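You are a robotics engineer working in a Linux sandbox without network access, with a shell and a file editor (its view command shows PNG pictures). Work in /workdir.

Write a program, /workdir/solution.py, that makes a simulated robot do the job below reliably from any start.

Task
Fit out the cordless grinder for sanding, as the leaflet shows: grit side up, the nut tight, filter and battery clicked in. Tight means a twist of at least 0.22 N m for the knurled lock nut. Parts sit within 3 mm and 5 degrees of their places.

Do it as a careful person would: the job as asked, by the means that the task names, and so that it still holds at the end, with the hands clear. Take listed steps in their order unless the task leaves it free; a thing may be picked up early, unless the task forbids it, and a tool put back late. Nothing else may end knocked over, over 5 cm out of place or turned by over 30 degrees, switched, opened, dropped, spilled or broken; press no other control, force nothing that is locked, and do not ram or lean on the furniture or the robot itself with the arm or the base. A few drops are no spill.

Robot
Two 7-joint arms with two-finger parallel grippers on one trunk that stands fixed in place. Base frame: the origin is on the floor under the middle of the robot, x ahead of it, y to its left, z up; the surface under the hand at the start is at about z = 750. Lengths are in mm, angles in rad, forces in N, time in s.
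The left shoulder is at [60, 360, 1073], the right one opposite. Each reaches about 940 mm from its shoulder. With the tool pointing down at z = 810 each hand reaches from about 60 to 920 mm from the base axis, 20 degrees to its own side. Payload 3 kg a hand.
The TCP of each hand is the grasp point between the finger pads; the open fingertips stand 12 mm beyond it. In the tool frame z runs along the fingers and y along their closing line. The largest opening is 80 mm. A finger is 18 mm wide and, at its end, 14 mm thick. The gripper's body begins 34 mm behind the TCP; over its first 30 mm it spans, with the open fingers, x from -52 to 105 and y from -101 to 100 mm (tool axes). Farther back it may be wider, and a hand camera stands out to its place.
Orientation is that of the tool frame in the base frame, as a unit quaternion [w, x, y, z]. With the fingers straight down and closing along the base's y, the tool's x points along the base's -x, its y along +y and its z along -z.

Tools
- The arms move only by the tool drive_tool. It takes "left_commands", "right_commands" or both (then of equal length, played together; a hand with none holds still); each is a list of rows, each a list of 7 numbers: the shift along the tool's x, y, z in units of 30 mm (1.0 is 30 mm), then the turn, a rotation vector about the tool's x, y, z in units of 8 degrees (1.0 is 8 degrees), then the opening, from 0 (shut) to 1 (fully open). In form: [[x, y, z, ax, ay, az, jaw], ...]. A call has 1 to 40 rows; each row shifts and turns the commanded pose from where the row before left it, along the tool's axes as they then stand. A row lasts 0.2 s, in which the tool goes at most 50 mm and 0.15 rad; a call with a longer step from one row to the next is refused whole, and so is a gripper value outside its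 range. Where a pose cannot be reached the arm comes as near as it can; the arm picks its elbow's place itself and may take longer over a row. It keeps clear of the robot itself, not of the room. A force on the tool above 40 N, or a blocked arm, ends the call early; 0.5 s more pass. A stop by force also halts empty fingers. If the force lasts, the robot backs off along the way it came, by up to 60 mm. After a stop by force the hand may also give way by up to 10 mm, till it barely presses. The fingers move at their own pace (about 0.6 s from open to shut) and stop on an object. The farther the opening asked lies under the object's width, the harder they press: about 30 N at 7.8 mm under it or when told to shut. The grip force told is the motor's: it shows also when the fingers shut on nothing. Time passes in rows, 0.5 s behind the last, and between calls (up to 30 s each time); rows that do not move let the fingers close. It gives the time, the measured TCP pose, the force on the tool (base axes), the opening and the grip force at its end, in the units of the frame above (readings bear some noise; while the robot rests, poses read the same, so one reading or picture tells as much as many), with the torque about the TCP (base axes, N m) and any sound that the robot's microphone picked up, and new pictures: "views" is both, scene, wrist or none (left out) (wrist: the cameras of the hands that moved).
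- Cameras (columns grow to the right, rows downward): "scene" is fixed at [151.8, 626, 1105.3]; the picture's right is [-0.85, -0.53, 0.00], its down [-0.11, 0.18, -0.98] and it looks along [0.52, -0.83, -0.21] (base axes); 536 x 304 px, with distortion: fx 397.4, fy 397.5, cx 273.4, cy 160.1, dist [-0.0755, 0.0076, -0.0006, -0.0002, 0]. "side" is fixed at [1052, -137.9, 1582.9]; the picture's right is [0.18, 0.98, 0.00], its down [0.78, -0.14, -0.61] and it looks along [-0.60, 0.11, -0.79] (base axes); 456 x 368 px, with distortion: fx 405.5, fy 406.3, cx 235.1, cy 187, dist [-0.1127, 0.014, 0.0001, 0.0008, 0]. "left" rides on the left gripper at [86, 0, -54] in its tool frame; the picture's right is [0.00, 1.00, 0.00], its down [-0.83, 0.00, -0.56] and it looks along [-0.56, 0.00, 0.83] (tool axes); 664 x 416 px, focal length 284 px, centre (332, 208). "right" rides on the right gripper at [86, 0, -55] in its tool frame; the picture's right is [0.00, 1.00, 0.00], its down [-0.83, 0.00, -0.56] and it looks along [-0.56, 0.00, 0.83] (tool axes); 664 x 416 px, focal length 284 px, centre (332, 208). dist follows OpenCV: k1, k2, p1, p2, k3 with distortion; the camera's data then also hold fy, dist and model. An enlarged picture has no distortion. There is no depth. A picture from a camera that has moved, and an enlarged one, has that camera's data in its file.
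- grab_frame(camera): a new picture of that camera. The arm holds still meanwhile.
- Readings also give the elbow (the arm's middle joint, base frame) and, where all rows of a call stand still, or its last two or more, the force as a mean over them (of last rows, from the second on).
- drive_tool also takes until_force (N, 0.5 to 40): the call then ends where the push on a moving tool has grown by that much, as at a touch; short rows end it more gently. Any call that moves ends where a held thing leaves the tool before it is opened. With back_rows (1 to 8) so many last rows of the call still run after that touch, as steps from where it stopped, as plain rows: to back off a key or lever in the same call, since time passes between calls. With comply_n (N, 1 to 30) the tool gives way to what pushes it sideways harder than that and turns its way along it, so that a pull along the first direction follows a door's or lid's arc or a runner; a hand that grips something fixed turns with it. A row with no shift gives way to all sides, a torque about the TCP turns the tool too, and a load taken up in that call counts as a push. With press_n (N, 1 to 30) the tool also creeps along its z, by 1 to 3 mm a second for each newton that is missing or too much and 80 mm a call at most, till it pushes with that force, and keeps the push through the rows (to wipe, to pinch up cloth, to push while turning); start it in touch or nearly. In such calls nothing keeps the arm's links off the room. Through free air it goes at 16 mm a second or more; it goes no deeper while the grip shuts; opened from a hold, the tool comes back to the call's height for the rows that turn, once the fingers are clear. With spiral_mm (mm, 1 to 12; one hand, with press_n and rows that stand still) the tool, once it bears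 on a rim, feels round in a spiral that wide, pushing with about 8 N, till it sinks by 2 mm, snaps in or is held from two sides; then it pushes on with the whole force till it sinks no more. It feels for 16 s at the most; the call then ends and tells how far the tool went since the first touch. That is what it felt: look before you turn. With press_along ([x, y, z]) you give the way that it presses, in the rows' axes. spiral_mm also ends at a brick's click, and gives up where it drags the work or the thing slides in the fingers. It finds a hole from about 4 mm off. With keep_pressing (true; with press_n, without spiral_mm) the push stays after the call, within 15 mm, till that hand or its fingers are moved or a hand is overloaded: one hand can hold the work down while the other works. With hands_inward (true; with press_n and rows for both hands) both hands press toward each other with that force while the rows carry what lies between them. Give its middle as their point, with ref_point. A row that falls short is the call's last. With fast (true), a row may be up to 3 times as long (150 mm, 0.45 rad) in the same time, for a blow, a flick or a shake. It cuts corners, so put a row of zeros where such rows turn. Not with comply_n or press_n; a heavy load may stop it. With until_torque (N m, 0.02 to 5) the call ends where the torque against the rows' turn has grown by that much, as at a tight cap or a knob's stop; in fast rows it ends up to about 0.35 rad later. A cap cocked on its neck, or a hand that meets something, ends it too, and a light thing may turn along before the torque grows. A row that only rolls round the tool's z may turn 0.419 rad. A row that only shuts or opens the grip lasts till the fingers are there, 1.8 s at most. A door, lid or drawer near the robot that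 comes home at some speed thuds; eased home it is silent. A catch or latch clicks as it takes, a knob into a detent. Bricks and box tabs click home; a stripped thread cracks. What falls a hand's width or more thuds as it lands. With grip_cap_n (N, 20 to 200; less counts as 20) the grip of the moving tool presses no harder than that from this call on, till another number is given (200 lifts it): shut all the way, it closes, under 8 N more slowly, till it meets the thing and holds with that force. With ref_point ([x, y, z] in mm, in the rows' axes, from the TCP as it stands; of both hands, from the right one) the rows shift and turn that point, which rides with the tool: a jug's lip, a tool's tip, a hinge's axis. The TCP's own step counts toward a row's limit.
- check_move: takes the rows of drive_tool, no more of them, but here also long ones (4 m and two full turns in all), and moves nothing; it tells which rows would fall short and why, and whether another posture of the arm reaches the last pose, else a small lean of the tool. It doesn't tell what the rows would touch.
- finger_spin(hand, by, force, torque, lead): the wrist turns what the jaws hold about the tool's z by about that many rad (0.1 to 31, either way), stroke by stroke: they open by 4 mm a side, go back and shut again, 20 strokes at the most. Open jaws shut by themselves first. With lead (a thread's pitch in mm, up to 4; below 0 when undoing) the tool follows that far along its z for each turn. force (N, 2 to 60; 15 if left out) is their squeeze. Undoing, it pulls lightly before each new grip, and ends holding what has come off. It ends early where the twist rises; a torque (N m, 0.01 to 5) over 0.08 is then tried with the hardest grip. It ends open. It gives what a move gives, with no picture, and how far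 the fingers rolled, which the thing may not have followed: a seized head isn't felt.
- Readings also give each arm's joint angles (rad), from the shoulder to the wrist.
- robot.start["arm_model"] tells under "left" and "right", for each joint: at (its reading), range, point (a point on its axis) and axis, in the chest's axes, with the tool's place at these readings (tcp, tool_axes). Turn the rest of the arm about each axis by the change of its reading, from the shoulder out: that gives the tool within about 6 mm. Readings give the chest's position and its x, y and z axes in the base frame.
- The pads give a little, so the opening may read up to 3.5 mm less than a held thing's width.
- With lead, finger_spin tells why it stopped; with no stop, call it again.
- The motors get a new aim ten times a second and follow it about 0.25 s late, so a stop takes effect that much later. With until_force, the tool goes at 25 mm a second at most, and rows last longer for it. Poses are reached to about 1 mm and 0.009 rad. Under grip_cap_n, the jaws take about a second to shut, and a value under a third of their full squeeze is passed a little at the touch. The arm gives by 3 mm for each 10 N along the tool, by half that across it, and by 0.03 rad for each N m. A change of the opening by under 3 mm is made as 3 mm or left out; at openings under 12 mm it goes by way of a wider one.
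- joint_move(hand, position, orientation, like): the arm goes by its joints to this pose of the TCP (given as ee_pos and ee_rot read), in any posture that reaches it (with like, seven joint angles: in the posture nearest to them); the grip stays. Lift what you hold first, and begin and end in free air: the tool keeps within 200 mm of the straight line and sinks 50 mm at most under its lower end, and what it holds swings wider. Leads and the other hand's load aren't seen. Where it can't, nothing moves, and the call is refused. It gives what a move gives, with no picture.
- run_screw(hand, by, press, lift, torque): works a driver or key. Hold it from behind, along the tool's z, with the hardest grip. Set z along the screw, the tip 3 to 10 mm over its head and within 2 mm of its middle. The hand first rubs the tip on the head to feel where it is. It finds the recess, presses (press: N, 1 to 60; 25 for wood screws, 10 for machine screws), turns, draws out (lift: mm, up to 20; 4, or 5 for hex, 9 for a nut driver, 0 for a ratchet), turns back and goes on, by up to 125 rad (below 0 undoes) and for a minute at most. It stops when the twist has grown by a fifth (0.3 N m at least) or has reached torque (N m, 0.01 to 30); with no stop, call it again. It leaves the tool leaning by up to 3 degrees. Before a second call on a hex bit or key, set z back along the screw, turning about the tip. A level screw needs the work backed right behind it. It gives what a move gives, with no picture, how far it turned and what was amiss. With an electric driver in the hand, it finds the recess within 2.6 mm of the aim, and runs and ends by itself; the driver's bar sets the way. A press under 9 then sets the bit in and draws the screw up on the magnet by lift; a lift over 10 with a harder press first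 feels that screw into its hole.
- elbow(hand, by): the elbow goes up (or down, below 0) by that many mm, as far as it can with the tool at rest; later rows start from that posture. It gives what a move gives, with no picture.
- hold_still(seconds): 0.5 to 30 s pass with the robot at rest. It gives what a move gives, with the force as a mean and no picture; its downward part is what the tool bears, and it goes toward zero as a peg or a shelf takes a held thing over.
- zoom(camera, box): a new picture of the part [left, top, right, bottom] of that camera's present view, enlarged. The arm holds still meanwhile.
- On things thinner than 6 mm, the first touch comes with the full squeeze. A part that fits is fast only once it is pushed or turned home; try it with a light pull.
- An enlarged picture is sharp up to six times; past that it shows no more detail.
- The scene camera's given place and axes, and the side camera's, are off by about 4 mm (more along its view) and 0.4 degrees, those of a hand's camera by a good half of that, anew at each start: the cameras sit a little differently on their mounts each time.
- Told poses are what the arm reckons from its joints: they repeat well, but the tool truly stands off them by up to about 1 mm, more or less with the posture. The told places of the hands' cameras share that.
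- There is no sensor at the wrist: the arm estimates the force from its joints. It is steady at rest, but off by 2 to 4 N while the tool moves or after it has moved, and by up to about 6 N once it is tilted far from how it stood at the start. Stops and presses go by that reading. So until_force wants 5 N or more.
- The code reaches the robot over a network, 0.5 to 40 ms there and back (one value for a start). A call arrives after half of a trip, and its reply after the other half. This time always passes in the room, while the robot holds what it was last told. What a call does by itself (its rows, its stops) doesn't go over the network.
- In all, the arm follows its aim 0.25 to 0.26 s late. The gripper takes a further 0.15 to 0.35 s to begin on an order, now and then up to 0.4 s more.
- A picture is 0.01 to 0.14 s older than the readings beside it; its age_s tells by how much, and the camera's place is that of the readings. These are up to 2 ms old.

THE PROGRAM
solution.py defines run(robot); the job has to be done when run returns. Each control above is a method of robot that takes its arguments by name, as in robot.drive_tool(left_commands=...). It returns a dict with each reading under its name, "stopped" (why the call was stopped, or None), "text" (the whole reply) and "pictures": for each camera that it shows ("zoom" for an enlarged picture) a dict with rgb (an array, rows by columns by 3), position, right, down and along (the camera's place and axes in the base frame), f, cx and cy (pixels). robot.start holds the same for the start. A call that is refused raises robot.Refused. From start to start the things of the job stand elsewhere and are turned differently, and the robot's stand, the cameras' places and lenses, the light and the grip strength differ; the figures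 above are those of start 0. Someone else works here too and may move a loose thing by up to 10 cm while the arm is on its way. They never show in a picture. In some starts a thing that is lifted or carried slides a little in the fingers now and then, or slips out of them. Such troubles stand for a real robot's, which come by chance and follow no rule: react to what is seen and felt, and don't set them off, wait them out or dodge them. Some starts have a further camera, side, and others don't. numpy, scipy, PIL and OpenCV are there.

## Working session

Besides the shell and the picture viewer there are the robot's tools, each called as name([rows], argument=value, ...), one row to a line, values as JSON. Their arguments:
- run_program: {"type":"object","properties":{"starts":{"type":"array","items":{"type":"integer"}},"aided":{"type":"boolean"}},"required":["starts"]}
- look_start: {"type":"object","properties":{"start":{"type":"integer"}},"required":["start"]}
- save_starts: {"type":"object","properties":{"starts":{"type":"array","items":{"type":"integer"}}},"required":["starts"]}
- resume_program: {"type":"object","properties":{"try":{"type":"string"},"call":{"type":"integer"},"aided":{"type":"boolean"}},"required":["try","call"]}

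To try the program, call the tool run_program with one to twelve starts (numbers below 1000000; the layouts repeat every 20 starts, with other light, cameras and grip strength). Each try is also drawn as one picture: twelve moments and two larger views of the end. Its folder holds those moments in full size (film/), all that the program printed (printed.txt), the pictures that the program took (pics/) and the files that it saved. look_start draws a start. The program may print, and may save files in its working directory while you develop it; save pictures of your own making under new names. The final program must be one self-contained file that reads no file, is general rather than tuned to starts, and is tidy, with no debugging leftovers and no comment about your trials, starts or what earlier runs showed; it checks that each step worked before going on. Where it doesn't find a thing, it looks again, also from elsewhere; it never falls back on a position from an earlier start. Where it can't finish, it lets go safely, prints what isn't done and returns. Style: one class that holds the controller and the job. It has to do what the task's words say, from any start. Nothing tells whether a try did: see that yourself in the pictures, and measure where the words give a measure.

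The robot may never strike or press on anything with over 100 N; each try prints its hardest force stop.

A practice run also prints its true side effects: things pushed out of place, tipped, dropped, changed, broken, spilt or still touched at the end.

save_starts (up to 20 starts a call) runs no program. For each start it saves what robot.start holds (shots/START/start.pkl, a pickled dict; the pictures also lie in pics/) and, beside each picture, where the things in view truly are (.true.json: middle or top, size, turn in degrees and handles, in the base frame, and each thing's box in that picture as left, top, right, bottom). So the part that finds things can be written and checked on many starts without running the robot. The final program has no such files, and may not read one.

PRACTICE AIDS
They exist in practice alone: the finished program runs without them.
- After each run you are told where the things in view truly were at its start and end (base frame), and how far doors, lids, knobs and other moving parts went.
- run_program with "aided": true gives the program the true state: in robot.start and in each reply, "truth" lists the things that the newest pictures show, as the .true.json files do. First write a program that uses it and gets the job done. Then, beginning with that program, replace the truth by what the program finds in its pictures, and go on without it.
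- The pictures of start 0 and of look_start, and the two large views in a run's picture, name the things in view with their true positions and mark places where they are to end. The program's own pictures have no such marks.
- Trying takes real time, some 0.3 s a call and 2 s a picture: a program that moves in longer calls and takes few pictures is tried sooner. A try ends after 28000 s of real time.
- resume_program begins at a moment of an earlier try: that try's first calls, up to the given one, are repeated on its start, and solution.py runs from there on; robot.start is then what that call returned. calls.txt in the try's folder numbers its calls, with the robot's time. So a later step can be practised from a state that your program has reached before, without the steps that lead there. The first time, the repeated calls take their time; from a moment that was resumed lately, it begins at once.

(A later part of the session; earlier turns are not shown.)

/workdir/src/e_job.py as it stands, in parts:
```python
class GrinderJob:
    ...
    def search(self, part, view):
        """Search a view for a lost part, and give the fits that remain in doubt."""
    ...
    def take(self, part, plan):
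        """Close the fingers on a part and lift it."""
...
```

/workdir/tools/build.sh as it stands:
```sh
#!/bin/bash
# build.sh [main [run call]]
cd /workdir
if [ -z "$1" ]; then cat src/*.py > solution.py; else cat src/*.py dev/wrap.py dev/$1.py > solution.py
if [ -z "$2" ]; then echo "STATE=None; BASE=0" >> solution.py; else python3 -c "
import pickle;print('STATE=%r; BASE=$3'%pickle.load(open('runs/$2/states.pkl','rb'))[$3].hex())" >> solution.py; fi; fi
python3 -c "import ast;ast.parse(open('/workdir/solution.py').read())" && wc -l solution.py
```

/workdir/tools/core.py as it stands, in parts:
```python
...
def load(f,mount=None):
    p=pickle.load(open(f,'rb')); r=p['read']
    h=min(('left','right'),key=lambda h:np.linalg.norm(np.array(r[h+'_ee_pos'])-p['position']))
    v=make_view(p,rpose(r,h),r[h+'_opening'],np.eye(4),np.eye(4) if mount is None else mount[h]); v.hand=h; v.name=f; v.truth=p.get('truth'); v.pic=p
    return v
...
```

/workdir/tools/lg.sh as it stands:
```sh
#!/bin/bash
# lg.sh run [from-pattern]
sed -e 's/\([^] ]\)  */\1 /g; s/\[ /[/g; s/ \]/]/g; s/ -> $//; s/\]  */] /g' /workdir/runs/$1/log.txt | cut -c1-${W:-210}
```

```bash
cd /workdir && W=230 tools/lg.sh 047_start56 | awk '/install backing/{f=1} /install fibre/{f=0} f' | grep -v "sight_kit" | sed -n 14,60p
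```

```text
[114] * left [94.2 214.9 45.9] F [-0.7 -1.4 1.3] o 27.6 
[115] * left [93.4 215.8 49.7] F [-0.7 -0.2 1.1] o 21.7 
[116] * left [93. 216.7 54.3] F [-2. -0.7 0.7] o 17.7 
[117] * left [93.8 215.8 58.4] F [-2. 0. 2.6] o 14.6 
[118] * left [94. 214.1 63.4] F [-0.5 1.3 2.] o 11.8 
[119] * left [94.4 213.1 65.] F [-0.3 -1.8 4.8] o 6.5 
[121] sight_held -> in hand <[-0.2 2.7 51.7] [78.2 -78.2 62.4]> at <[115.1 170.6 69.5] [15.3 25.4 -63.8]> m0.70
[122] travel <[550.4 -179. 916.4] [-89.8 57.4 -45.6]> !! the backing pad slipped out of the fingers
[125] * left [-78.9 -20.6 228.1] F [-1. -1.5 -0.8] o 3.6 
[127] recover
[127] find backing pad -> (42s)
[127] survey [-102.82 -49.31 183.16] -> (42s)
[127] look_at [-102.82 -49.31 0.] -> view (12s)
[127] travel <[400. 390. 1150.] [0. 180. 0.]> -> 4 calls room 25 j [0.6 -0.8 -0.5 2.5 -0.4 1.4 0.3] (8s)
[129] * left [-103. -50.1 381.] F [-1.5 0.7 -0.3] o 0.0 
[131] travel <[528.6 -179.1 1007.5] [-0. -161. -0.]> -> 2 calls room 25 j [0.2 0.1 0.2 2.1 0.1 1.3 0.3]
[134] * right [-125.8 -49.4 238.9] F [0.8 -2.3 1.3] o 79.6 
[135] sight lock nut -> True <[-14.6 -86.2 6.3] [0.4 -0.7 2.6]> m0.86 n153
[136] sight filter -> True <[105.4 -105.6 -1.4] [-0.2 0. 0.1]> m0.93 n254
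[137] search backing pad view -> <[-85.9 64. -0.4] [0.6 -0.3 3.5]> (28s)
[137] examine backing pad <[-85.4 64.5 -0.2] [-0.2 0.1 5.2]> -> {part=backing pad place=<[-85.9 64. -0.4] [0.6 -0.3 3.5]> merit=0.89} (10s)
[138] is_fitted backing pad -> False
[138] lay_on backing pad -> (93s)
[138] fetch backing pad -> <[0. 0. 93.] [0. 0. 25.]> (59s)
[138] approach backing pad -> {left <[-35.4 3.1 19.6] [117.2 107.4 24.8]> d10 w34 r0 <[0. 0. 93.] [0. 0. 25.]>} (25s)
[138] plan_rim backing pad -> {left <[-31.3 -2.7 18.2] [108.2 118.1 27.3]> d13 w40 r0 <[0. 0. 93.] [0. 0. 25.]>} (8s)
[138] travel <[400. -550. 1150.] [0. 180. 0.]> -> 2 calls room 25 j [-0.2 -0.6 -0.3 2.4 -0.2 1.3 -0.4] (4s)
[140] travel <[517.6 -73.4 825.8] [104.9 121.6 29.1]> -> 2 calls room 25 j [1.1 0.6 -0.3 2. -0.7 0.4 0.]
[142] * left [-135.2 56.9 56.7] F [-1.5 -1.8 0.1] o 79.4 
[143] sight backing pad -> True <[-84.1 62.9 -0.8] [0.1 -0.2 3.5]> m0.91 n192
[144] plan_rim backing pad -> {left <[-35.4 3.1 19.6] [117.2 107.4 24.8]> d10 w34 r0 <[0. 0. 93.] [0. 0. 25.]>} (4s)
[144] travel <[513.4 -64.7 828.2] [114.1 111.2 26.]> -> 2 calls room 25 j [1. 0.5 -0.3 2.1 -0.8 0.2 -0.1]
[147] sight backing pad -> True <[-84.2 61.9 -1.1] [0. -0.1 3.5]> m0.90 n192
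[149] * left [-140. 63.7 58.9] F [-2. 0. 0.4] o 40.5 
[150] * left {'until_force': 9} [-118.5 62.7 17.9] F [-1. -0.2 0.8] o 40.5 
[150] take_by_rim backing pad {left <[-35.4 3.1 19.6] [117.2 107.4 24.8]> d10 w34 r0 <[0. 0. 93.] [0. 0. 25.]>} -> (35s)
[151] * left [-120.4 62.8 19.] F [-0.7 -1.7 -0.2] o 34.4 
[152] * left [-120.5 60.3 25.6] F [-2.6 -3.5 11.] o 17.7 
[153] * left [-88.8 61.2 83.8] F [-10.2 -1.9 9.1] o 5.9 
[154] * left [-73. 59.5 93.2] F [-13.5 -2.2 10.4] o 6.7 
[155] * left [-68.4 64.5 116.3] F [-4. 1. -3.1] o 5.9 
[156] * left [-72.7 59.7 124.] F [-2.1 2. -2.4] o 5.3 
[156] sight_held -> in hand <[6.8 -11.2 49.5] [-69.8 -69. -70.]> at <[-62.3 66.2 74.3] [1.1 65.8 -2.1]> m0.78
[157] travel <[552.8 -182.7 914.] [56.2 87.2 88.1]> -> 4 calls room 25 j [1.3 1. -0.3 1.4 -1.4 1.4 0.7] (10s)
[161] watch_spindle -> (5s)
[161] travel <[653.8 -125.4 1069.1] [104.1 -124. 20.2]> -> 2 calls room 25 j [0.3 0.4 0.2 1.5 -0.4 1.5 -0.8]
[165] sight_spindle view -> moved [0.36 0.4 0.] kit <[654.8 -129. 767.9] [0.1 0.1 0.1]> s0.90 n73
```

```bash
cd /workdir && for d in runs/047_* runs/040_*; do W=260 tools/lg.sh $(basename $d) | awk -v n=$(basename $d) '/(lay_on|slide_on|screw_on|click_in|fit_guard).*slipped/{f=1; p=$0} f&&/survey/{print n, substr(p,1,40), $0; f=0}' | cut -c1-150; done; W=230 tools/lg.sh 047_start56 | awk '/install lock/{f=1} /install filter/{f=0} f' | grep -v "sight_kit" | head -40
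```

```text
047_start53 [226] screw_on lock nut !! the lock nut  [241] survey [-59.28 -161.25 57.06] -> (12s)
047_start53 [247] screw_on lock nut !! the lock nut  [258] survey [-47.44 -144.92 113.66] -> (10s)
047_start55 [209] screw_on lock nut !! the lock nut  [227] survey [-95.07 101.02 58.05] -> (16s)
047_start56 [61] slide_on flange !! the flange slipp [73] survey [-89.04 -41.08 124.97] -> (13s)
047_start56 [103] lay_on backing pad !! the backing  [127] survey [-102.82 -49.31 183.16] -> (42s)
047_start56 [246] screw_on lock nut !! the lock nut  [286] survey [-91.19 216.56 151.06] -> (9s)
047_start56 [410] click_in battery !! the battery sl [424] survey [-13.09 260.21 138.38] -> (23s)
047_start77 [236] screw_on lock nut !! the lock nut  [254] survey [-94.63 161.76 56.03] -> (11s)
047_start77 [375] click_in battery !! the battery sl [438] survey [-41.93 278.4 130.17] -> (22s)
040_start43 [292] click_in battery !! the battery sl [305] survey [-7.08 247.85 149.14] -> (40s)
040_start50 [337] click_in battery !! the battery sl [402] survey [-40.3 279.17 128.63] -> (31s)
040_start62 [306] click_in filter !! the filter slip [317] survey [104.73 -104.72 200.92] -> (13s)
040_start62 [322] click_in filter !! the filter slip [333] survey [104.78 -103.2 202.9] -> (11s)
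040_start64 [218] screw_on lock nut !! the lock nut  [260] survey [20.96 -125.67 53.89] -> (20s)
040_start64 [345] click_in filter !! the filter slip [353] survey [-92.32 161.6 74.82] -> (20s)
040_start67 [325] click_in battery !! the battery sl [341] survey [-30.26 325.24 102.54] -> (34s)
[246] install lock nut -> (553s)
[246] is_fitted lock nut -> False
[246] screw_on lock nut !! the lock nut slipped out of the fingers
[246] fetch lock nut -> <[0. 0. 114.5] [-0. -0. -120.]> (57s)
[246] approach lock nut
[246] plan_fitting lock nut
[246] make_room lock nut -> (47s)
[246] move_aside lock nut -> True (47s)
[246] approach lock nut -> {hand=right grip={pose=<[0.5 -0.9 10.8] [-139.3 80.4 37.3]> width=36 cost=3.00 fits=False} opening=50 target=<[-91.9 219.9 6.] [-0. -0. -120.]>} (11s)
[246] plan_move lock nut None -> {hand=right grip={pose=<[0.5 -0.9 10.8] [-139.3 80.4 37.3]> width=36 cost=3.00 fits=False} opening=50 target=<[-91.9 219.9 6.] [-0. -0. -120.]>}
[246] travel <[400. 390. 1150.] [0. 180. 0.]> -> 2 calls room 25 j [0.7 -0.9 -0.6 2.5 -0.5 1.5 0.4]
[248] travel <[652.8 -236.5 824.5] [-141.2 76.9 37.4]> -> 2 calls room 25 j [0.2 0.7 -0.2 1.8 0.7 1.1 -2.5]
[251] sight lock nut -> True <[-13.6 -87.2 6.5] [-0.4 -0.2 2.5]> m0.96 n144
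[253] * right [-1.4 -105. 57.7] F [0. -1.2 -0.4] o 49.6 
[254] * right {'until_force': 9} [-13.5 -87.9 16.8] F [-0.1 0.4 3.5] o 49.6 
[254] take lock nut {hand=right grip={pose=<[0.5 -0.9 10.8] [-139.3 80.4 37.3]> width=36 cost=3.00 fits=False} opening=50 target=<[-91.9 219.9 6.] [-0. -0. -120.]>} -> (6s)
[255] * right [-13.4 -87.9 17.] F [-0.1 0.5 3.6] o 35.1 
[256] * right {'until_force': 15} [-13.7 -87.6 42.1] F [1.5 -0.3 -3.7] o 35.1 
[256] sight_held -> in hand <[3.6 -0.2 10.2] [139.6 -80.5 -36.9]> at <[-14.6 -85.9 31.5] [-0.1 0. 2.5]> m0.99
[257] set_down <[-91.9 219.9 6.] [-0. -0. -120.]> -> (31s)
[257] travel <[561.4 89.9 824.9] [-0.1 150.5 0.1]> -> 4 calls room 25 j [1.3 0.7 -0.6 2. -0.1 0.2 1.1] (18s)
[261] sight_held -> in hand <[4. -0.1 10.6] [139.6 -80.5 -36.8]> at <[-92.3 219.8 45.] [-0.1 0.2 -120.2]> m0.99
[262] line_up <[-91.9 219.9 6.] [-0. -0. -120.]> 8 -> (6s)
[263] * right {'until_force': 15} [-93.7 220.7 25.5] F [0.7 -1.6 0.7] o 35.0 
[263] sight_held -> in hand <[4.3 -0.2 10.6] [139.6 -80.5 -37.]> at <[-92.1 220.5 14.2] [-0.2 -0. -120.1]> m0.99
[266] * right {'until_force': 15} [-92.9 220.2 25.2] F [1.3 -0.8 1.8] o 35.0 
[266] sight_held -> in hand <[4.2 -0.1 10.8] [139.6 -80.5 -37.]> at <[-91.2 220.1 13.8] [-0.1 0. -120.]> m0.99
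[269] * right {'until_force': 15} [-93.8 220.3 25.] F [2.6 0.1 0.2] o 35.0 
[269] sight_held -> in hand <[4.2 -0.2 10.8] [139.6 -80.5 -37.]> at <[-92.1 220.1 13.6] [0.5 0. -119.7]> m0.98
[272] * right {'until_force': 7} [-94. 219.5 18.1] F [0.5 -1.3 3.] o 35.0 
[272] release -> (5s)
[272] back_off -> (5s)
[273] * right [-93.5 219.2 16.2] F [0.6 -1.7 1.8] o 48.8 
[274] approach lock nut -> {hand=right grip={pose=<[0. -0. 8.] [-166.3 68.9 0.]> width=36 cost=0.00 fits=True} opening=50 target=<[0. 0. 114.5] [-0. -0. -120.]>} (4s)
[274] plan_fitting lock nut -> {hand=right grip={pose=<[0. -0. 8.] [-166.3 68.9 0.]> width=36 cost=0.00 fits=True} opening=50 target=<[0. 0. 114.5] [-0. -0. -120.]>}
[274] travel <[563.8 87.6 826.4] [-24.5 178. 0.1]> -> 2 calls room 25 j [0.8 0.7 -0.1 1.7 0.1 0.7 0.4]
[276] * right [-92.5 219.8 60.4] F [-0.9 -0.4 1.5] o 80.0 
[277] sight lock nut -> True <[-92.6 219.1 6.4] [-0.3 0.2 -119.6]> m0.88 n147
[279] * right [-92.4 219. 59.8] F [-0.5 -0.3 1.4] o 50.0 
[280] * right {'until_force': 9} [-92.7 218.6 14.2] F [0.6 -1.6 3.] o 50.0 
```

```bash
cd /workdir && cat > tools/slips.py <<'E'
import pickle,glob,sys,numpy as np
for d in sorted(sum((glob.glob('/workdir/runs/%s_*'%a) for a in sys.argv[1:]),[])):
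    st,log=pickle.load(open(d+'/rec.pkl','rb')); prev=dict(st)
    for c,(n,k,r) in enumerate(log):
        if isinstance(r,str): continue
        for h in('left','right'):
            if h+'_opening' in r and n=='drive_tool' and h+'_commands' in k and k[h+'_commands'][-1][6]==0 and ('left the tool' in str(r['stopped'])): print(d[-11:],c+1,h,'rows',len(k[h+'_commands']),'z %.0f->%.0f'%(prev[h+'_ee_pos'][2]-768,r[h+'_ee_pos'][2]-768),'o',prev[h+'_opening'],r[h+'_opening'],r.get('heard'),str(r['stopped'])[:70])
        if 'thud' in str(r.get('heard')): print(d[-11:],c+1,n,'thud')
        prev.update(r)
E
python3 tools/slips.py 038 040 047
```

```text
038_start49 326 right rows 5 z 39->109 o 35.3 0.0 None stopped in row 4 (right hand): the held thing left the tool; the comma
038_start49 344 right rows 5 z 39->149 o 34.4 0.0 thud stopped in row 5 (right hand): the held thing left the tool; the comma
038_start49 344 drive_tool thud
038_start58 47 left rows 5 z 26->52 o 4.0 0.0 None stopped in row 5 (left hand): the held thing left the tool; the comman
038_start58 390 left rows 24 z 82->113 o 56.0 0.0 None stopped in row 10 (left hand): the held thing left the tool; the comma
040_start43 305 left rows 6 z 84->149 o 56.2 0.0 None stopped in row 5 (left hand): the held thing left the tool; the comman
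040_start50 402 left rows 7 z 85->128 o 56.0 31.9 None stopped in row 4 (left hand): the held thing left the tool; the comman
040_start62 317 right rows 6 z 74->201 o 7.1 0.0 thud stopped in row 6 (right hand): the held thing left the tool; the comma
040_start62 317 drive_tool thud
040_start62 333 right rows 6 z 75->203 o 7.1 0.0 thud stopped in row 6 (right hand): the held thing left the tool; the comma
040_start62 333 drive_tool thud
040_start64 260 right rows 6 z 43->53 o 34.4 0.0 None stopped in row 5 (right hand): the held thing left the tool; the comma
040_start64 353 right rows 5 z 50->75 o 7.0 0.0 None stopped in row 5 (right hand): the held thing left the tool; the comma
040_start67 341 left rows 3 z 101->102 o 55.9 0.0 None stopped in row 3 (left hand): the held thing left the tool; the comman
047_start53 241 right rows 5 z 42->57 o 35.0 0.0 None stopped in row 5 (right hand): the held thing left the tool; the comma
047_start53 258 right rows 5 z 40->114 o 34.5 0.0 None stopped in row 4 (right hand): the held thing left the tool; the comma
047_start55 227 right rows 5 z 178->58 o 34.8 0.0 None stopped in row 5 (right hand): the held thing left the tool; the comma
047_start56 73 right rows 5 z 38->125 o 27.2 13.5 None stopped in row 4 (right hand): the held thing left the tool; the comma
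047_start56 127 left rows 4 z 229->184 o 3.6 0.0 None stopped in row 3 (left hand): the held thing left the tool; the comman
047_start56 285 drive_tool thud
047_start56 286 right rows 10 z 150->150 o 27.2 0.0 None stopped in row 1 (right hand): the held thing left the tool; the comma
047_start56 424 left rows 6 z 85->138 o 56.0 0.0 None stopped in row 5 (left hand): the held thing left the tool; the comman
047_start77 254 right rows 5 z 177->56 o 35.4 22.1 None stopped in row 5 (right hand): the held thing left the tool; the comma
047_start77 438 right rows 9 z 85->130 o 56.0 31.7 None stopped in row 6 (right hand): the held thing left the tool; the comma
```

```bash
cd /workdir && cat > dev/m_idle.py <<'E'
def main(rb):
    rb.hold_still(seconds=2)
E
tools/build.sh m_idle; grep -n "^28[2-6]\|^12[3-7]" runs/047_start56/calls.txt | cut -c1-200
```

```text
1970 solution.py
123:123 178.1 s check_move
124:124 179.7 s drive_tool
125:125 188.3 s drive_tool
126:126 189.9 s drive_tool
127:127 190.8 s drive_tool
282:282 424.8 s drive_tool
283:283 424.8 s zoom
284:284 425.0 s check_move
285:285 426.6 s drive_tool
286:286 427.2 s drive_tool
```

resume_program(try="040_start62", call=335)

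```text
start 62: the program ran to its end; ended at 616 s after 1 calls; force stops 0; side effects: none; picture: runs/048_start62/film.png
truly, at the start (base frame, mm): disc guard middle [710.0, 297.0, 785.0], turned -90.0 degrees; brass inner flange middle [521.0, -192.0, 772.0], turned 108.0 degrees; rubber backing pad middle [715.0, 150.0, 803.0], turned -90.0 degrees; red fibre disc middle [715.0, 15.0, 805.0], turned -90.0 degrees; knurled lock nut middle [630.0, -136.0, 774.0], turned 57.0 degrees; orange dust filter middle [710.0, -135.0, 793.0], turned -90.0 degrees; battery pack middle [647.0, 402.0, 784.0], turned 90.0 degrees; used sanding disc middle [535.0, 555.0, 851.0], turned -90.0 degrees; grinder pad middle [535.0, 555.0, 844.0], turned to 0.0 degrees (shut 0.0, open 360.0); flat file middle [605.0, 475.0, 752.0], turned 3.0 degrees; angle grinder middle [656.0, 555.0, 786.0], turned -180.0 degrees; cordless grinder middle [604.0, 79.0, 833.0], turned -90.0 degrees; glue spreader middle [575.0, 705.0, 1021.0], turned -65.0 degrees; cut-off glue bottle middle [575.0, 705.0, 885.0], turned -90.0 degrees; laminate chip middle [720.0, -250.0, 751.0], turned 50.0 degrees; laminate chip middle [390.0, -215.0, 751.0], turned -30.0 degrees
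truly, at the end (base frame, mm): disc guard middle [605.0, -12.0, 857.0], turned -91.0 degrees; brass inner flange middle [605.0, -30.0, 856.0], turned 96.0 degrees; rubber backing pad middle [606.0, -30.0, 868.0], turned 133.0 degrees; red fibre disc middle [605.0, -31.0, 876.0], turned -155.0 degrees; knurled lock nut middle [605.0, -30.0, 882.0], turned 89.0 degrees; orange dust filter middle [711.0, -135.0, 793.0], turned -90.0 degrees; battery pack middle [647.0, 403.0, 784.0], turned 90.0 degrees; cordless grinder middle [604.0, 79.0, 832.0], turned -90.0 degrees; laminate chip middle [720.0, -250.0, 751.0], turned 50.0 degrees; grinder kit board middle [720.0, 64.0, 785.0], turned -90.0 degrees; grinder leaflet middle [866.0, 64.0, 901.0], turned -90.0 degrees; used sanding disc middle [535.0, 555.0, 851.0], turned -90.0 degrees; laminate chip middle [390.0, -215.0, 751.0], turned -30.0 degrees; grinder pad middle [535.0, 555.0, 844.0], turned to 0.0 degrees (shut 0.0, open 360.0); glue spreader middle [575.0, 705.0, 1021.0], turned -65.0 degrees
truly, parts that move: grinder pad turns from 0 (shut) to 360 (open) degrees: 0 at the start, 0 to 0 on the way, 0 at the end
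```

```bash
cd /workdir && W=200 tools/lg.sh 047_start56 | grep "^\[28[0-9]\]\|^\[29[0-9]\]" | grep -v sight_kit | cut -c1-190; python3 - <<'E'
import pickle
st,log=pickle.load(open('/workdir/runs/047_start56/rec.pkl','rb'))
for c in (124,125,126,127,281,282,285,286):
    n,k,r=log[c-1]; h='left' if 'left_commands' in k else 'right'
    print(c,len(k[h+'_commands']),r['clock'],r[h+'_ee_pos'],r[h+'_opening'],r[h+'_grasp_force'],r.get('heard'),r['stopped'])
E
cat > tools/slides.py <<'E'
import re,glob,sys,numpy as np
for d in sorted(sum((glob.glob('/workdir/runs/%s_*'%a) for a in sys.argv[1:]),[])):
    last=None; out=[]
    for l in open(d+'/log.txt'):
        m=re.search(r' take(?:_by_rim)? (\w+)',l)
        if m: last=None; name=m.group(1)
        m=re.search(r'sight_held +-> in hand <\[([^\]]*)\]',l)
        if m:
            p=np.array(m.group(1).split(),float)
            if last is not None and np.linalg.norm(p-last)>2.2 and name not in('backing',): out.append('%s%s %s->%s'%(name,l[:l.index(']')+1],last,p))
            last=p
    if out: print(d[-11:],'; '.join(out))
E
python3 tools/slides.py 038 040 047
```

```text
[280] * right {'until_force': 9} [-92.7 218.6 14.2] F [0.6 -1.6 3.] o 50.0 
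[280] take lock nut {hand=right grip={pose=<[0. -0. 8.] [-166.3 68.9 0.]> width=36 cost=0.00 fits=True} opening=50 target=<[0. 0. 114.5] [-0. -0. -120.]>} -> (5s)
[281] * right [-92.6 218.6 14.3] F [0.7 -1.6 3.] o 34.8 
[282] * right {'until_force': 15} [-92.2 219.1 39.1] F [0. 0.5 -2.] o 34.8 
[282] sight_held -> in hand <[-0.1 0. 7.7] [-165.7 68.8 0.1]> at <[-92.1 219.2 31.4] [-0.1 -0.3 -119.6]> m0.96
[283] lower lock nut <[0. 0. 114.5] [-0. -0. -120.]> 9.90 !! the lock nut slipped out of the fingers
[283] travel <[657.9 -130.8 917.3] [23.9 -178.2 -1.]> !! the lock nut slipped out of the fingers
[285] * right [-92.5 219. 151.] F [2.6 -1.5 -0.7] o 27.2 {'heard': 'thud'} 
[286] recover
[286] find lock nut -> (9s)
[286] survey [-91.19 216.56 151.06] -> (9s)
[286] look_at [-91.19 216.56 0.] -> view
[286] travel <[542.5 85.5 1005.8] [-0. -161. -0.]> -> 2 calls room 25 j [0.7 0.6 -0.1 1.4 0.2 1.4 0.6]
[288] * right [-114.5 217. 239.3] F [1.8 -0.9 -0.1] o 0.0 
[289] * right [-114.1 217.1 239.1] F [0.4 0.1 0.2] o 80.0 
[290] sight battery -> True <[-40.1 330.2 37.7] [-0. 0.1 0.1]> m0.90 n228
[291] search lock nut view -> <[-96.9 215. 6.9] [0.7 -1.2 1.3]> (6s)
[291] examine lock nut <[-96.2 214.8 5.9] [0. -0.2 3.9]> -> {part=lock nut place=<[-96.9 215. 6.9] [0.7 -1.2 1.3]> merit=0.92}
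[292] is_fitted lock nut -> False
[292] screw_on lock nut -> (484s)
[292] fetch lock nut -> <[0. 0. 114.5] [0. 0. 0.]> (11s)
[292] approach lock nut -> {hand=right grip={pose=<[-0. -0. 8.] [-23.5 178.5 0.]> width=36 cost=0.00 fits=True} opening=50 target=<[0. 0. 114.5] [0. 0. 0.]>} (5s)
[292] plan_fitting lock nut -> {hand=right grip={pose=<[-0. -0. 8.] [-23.5 178.5 0.]> width=36 cost=0.00 fits=True} opening=50 target=<[0. 0. 114.5] [0. 0. 0.]>}
[292] travel <[557.5 84.2 826.9] [-25.3 176.9 1.]> -> 2 calls room 25 j [0.8 0.7 -0.1 1.8 0.1 0.7 0.4]
[295] sight lock nut -> True <[-97.6 214.6 7.5] [0.2 0.6 1.4]> m0.90 n146
[297] * right [-98. 214.8 59.4] F [0.1 -0.9 0.8] o 50.0 
[298] * right {'until_force': 9} [-97.1 214.5 15.6] F [0.2 0.5 1.7] o 50.0 
[298] take lock nut {hand=right grip={pose=<[-0. -0. 8.] [-23.5 178.5 0.]> width=36 cost=0.00 fits=True} opening=50 target=<[0. 0. 114.5] [0. 0. 0.]>} -> (6s)
[299] * right [-97.1 214.3 15.5] F [0.3 0.5 1.8] o 34.8 
124 5 179.7 [753.4, 74.6, 996.3] 6.3 41.2 None None
125 40 188.3 [575.5, -150.6, 996.8] 3.6 41.5 None None
126 5 189.9 [551.9, -180.6, 996.6] 3.6 41.5 None None
127 4 190.8 [551.5, -179.2, 951.8] 0.0 32.0 None stopped in row 3 (left hand): the held thing left the tool; the commanded pose is now the measured one
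281 3 423.3 [564.0, 87.5, 781.2] 34.8 40.9 None None
282 5 424.8 [564.4, 88.0, 806.0] 34.8 40.6 None None
285 5 426.6 [564.0, 87.6, 917.9] 27.2 0.1 thud None
286 10 427.2 [565.3, 85.2, 918.0] 0.0 31.5 None stopped in row 1 (right hand): the held thing left the tool; the commanded pose is now the measured one
038_start42 battery[341] [-17.6  -0.3  17.6]->[-16.7  -0.2  19.8]; battery[366] [-0.2  0.  22. ]->[22.3  0.  -4.9]; battery[369] [22.3  0.  -4.9]->[13.3 -0.5  2.1]; battery[374] [13.3 -0.5  2.1]->[ 0.   0.  21.9]; battery[420] [ 0.2 -0.1 21.6]->[ 4.2 -1.  22.6]; battery[424] [ 4.2 -1.  22.6]->[-10.1  -1.1  32.8]; battery[428] [-10.1  -1.1  32.8]->[ 3.  -1.2 22.8]
038_start44 fibre[205] [-0.7 -0.8 49. ]->[ 0.9 -1.5 60.7]
040_start43 fibre[171] [-0.1  0.3 49.1]->[-2.5  0.4 55.5]; fibre[174] [-2.5  0.4 55.5]->[-7.6  2.2 47. ]; fibre[178] [-7.6  2.2 47. ]->[-2.9 -1.7 55.1]
040_start62 filter[351] [-0.2 -0.1 49.6]->[ 0.2 -0.4 53.3]
040_start64 fibre[195] [ 0.6 -0.6 49.3]->[-2.6 -0.6 52.5]
040_start67 flange[70] [ 0.6 -0.2  8.2]->[ 1.2  0.2 11.8]; filter[215] [ 0.1 -0.1 49.9]->[-0.1 -0.2 54.7]
047_start55 guard[45] [-8.5 55.8 26.3]->[-18.5  55.1  23.2]; fibre[178] [ 0.6 -0.2 49.3]->[-1.7 -0.1 53.9]; battery[396] [10.8  0.3 32.1]->[ 2.2 -0.1 48.1]
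047_start56 filter[389] [-0.  0. 49.]->[-0.2 -0.1 52.8]
047_start68 flange[72] [0.9 0.1 8.9]->[ 1.2 -0.1 12.2]
047_start77 filter[354] [-0.3  0.2 49.5]->[-0.6  0.4 52.3]
```

```bash
cd /workdir && tail -1 runs/040_start62/calls.txt
```

```text
431 743.4 s drive_tool
```

resume_program(try="040_start62", call=385)

```text
start 62: the program ran to its end; ended at 681 s after 1 calls; force stops 0; side effects: sg battery is still touched; picture: runs/049_start62/film.png
truly, at the start (base frame, mm): disc guard middle [710.0, 297.0, 785.0], turned -90.0 degrees; brass inner flange middle [521.0, -192.0, 772.0], turned 108.0 degrees; rubber backing pad middle [715.0, 150.0, 803.0], turned -90.0 degrees; red fibre disc middle [715.0, 15.0, 805.0], turned -90.0 degrees; knurled lock nut middle [630.0, -136.0, 774.0], turned 57.0 degrees; orange dust filter middle [710.0, -135.0, 793.0], turned -90.0 degrees; battery pack middle [647.0, 402.0, 784.0], turned 90.0 degrees; used sanding disc middle [535.0, 555.0, 851.0], turned -90.0 degrees; grinder pad middle [535.0, 555.0, 844.0], turned to 0.0 degrees (shut 0.0, open 360.0); flat file middle [605.0, 475.0, 752.0], turned 3.0 degrees; angle grinder middle [656.0, 555.0, 786.0], turned -180.0 degrees; cordless grinder middle [604.0, 79.0, 833.0], turned -90.0 degrees; glue spreader middle [575.0, 705.0, 1021.0], turned -65.0 degrees; cut-off glue bottle middle [575.0, 705.0, 885.0], turned -90.0 degrees; laminate chip middle [720.0, -250.0, 751.0], turned 50.0 degrees; laminate chip middle [390.0, -215.0, 751.0], turned -30.0 degrees
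truly, at the end (base frame, mm): disc guard middle [605.0, -12.0, 857.0], turned -91.0 degrees; brass inner flange middle [605.0, -30.0, 856.0], turned 96.0 degrees; rubber backing pad middle [606.0, -30.0, 868.0], turned 133.0 degrees; red fibre disc middle [605.0, -31.0, 876.0], turned -155.0 degrees; knurled lock nut middle [605.0, -30.0, 882.0], turned 89.0 degrees; orange dust filter middle [605.0, 120.0, 831.0], turned -90.0 degrees; battery pack middle [647.0, 403.0, 869.0], turned 90.0 degrees; flat file middle [605.0, 475.0, 752.0], turned 3.0 degrees; angle grinder middle [656.0, 555.0, 786.0], turned -180.0 degrees; used sanding disc middle [535.0, 555.0, 851.0], turned -90.0 degrees; grinder pad middle [535.0, 555.0, 844.0], turned to 0.0 degrees (shut 0.0, open 360.0); plywood block middle [745.0, 683.0, 759.0], turned -2.0 degrees; cut-off glue bottle middle [575.0, 705.0, 885.0], turned -90.0 degrees; laminate chip middle [475.0, 635.0, 751.0], turned -65.0 degrees; cordless grinder middle [604.0, 79.0, 832.0], turned -90.0 degrees; grinder kit board middle [720.0, 64.0, 785.0], turned -90.0 degrees
truly, parts that move: grinder pad turns from 0 (shut) to 360 (open) degrees: 0 at the start, 0 to 0 on the way, 0 at the end
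```

```bash
cd /workdir && rm -rf runs/04[1-6]_* runs/048_* runs/049_*; df -h /workdir | tail -1; tools/build.sh m_all
```

```text
/dev/vda        252G  2.5G   79G   4% /
1970 solution.py
```

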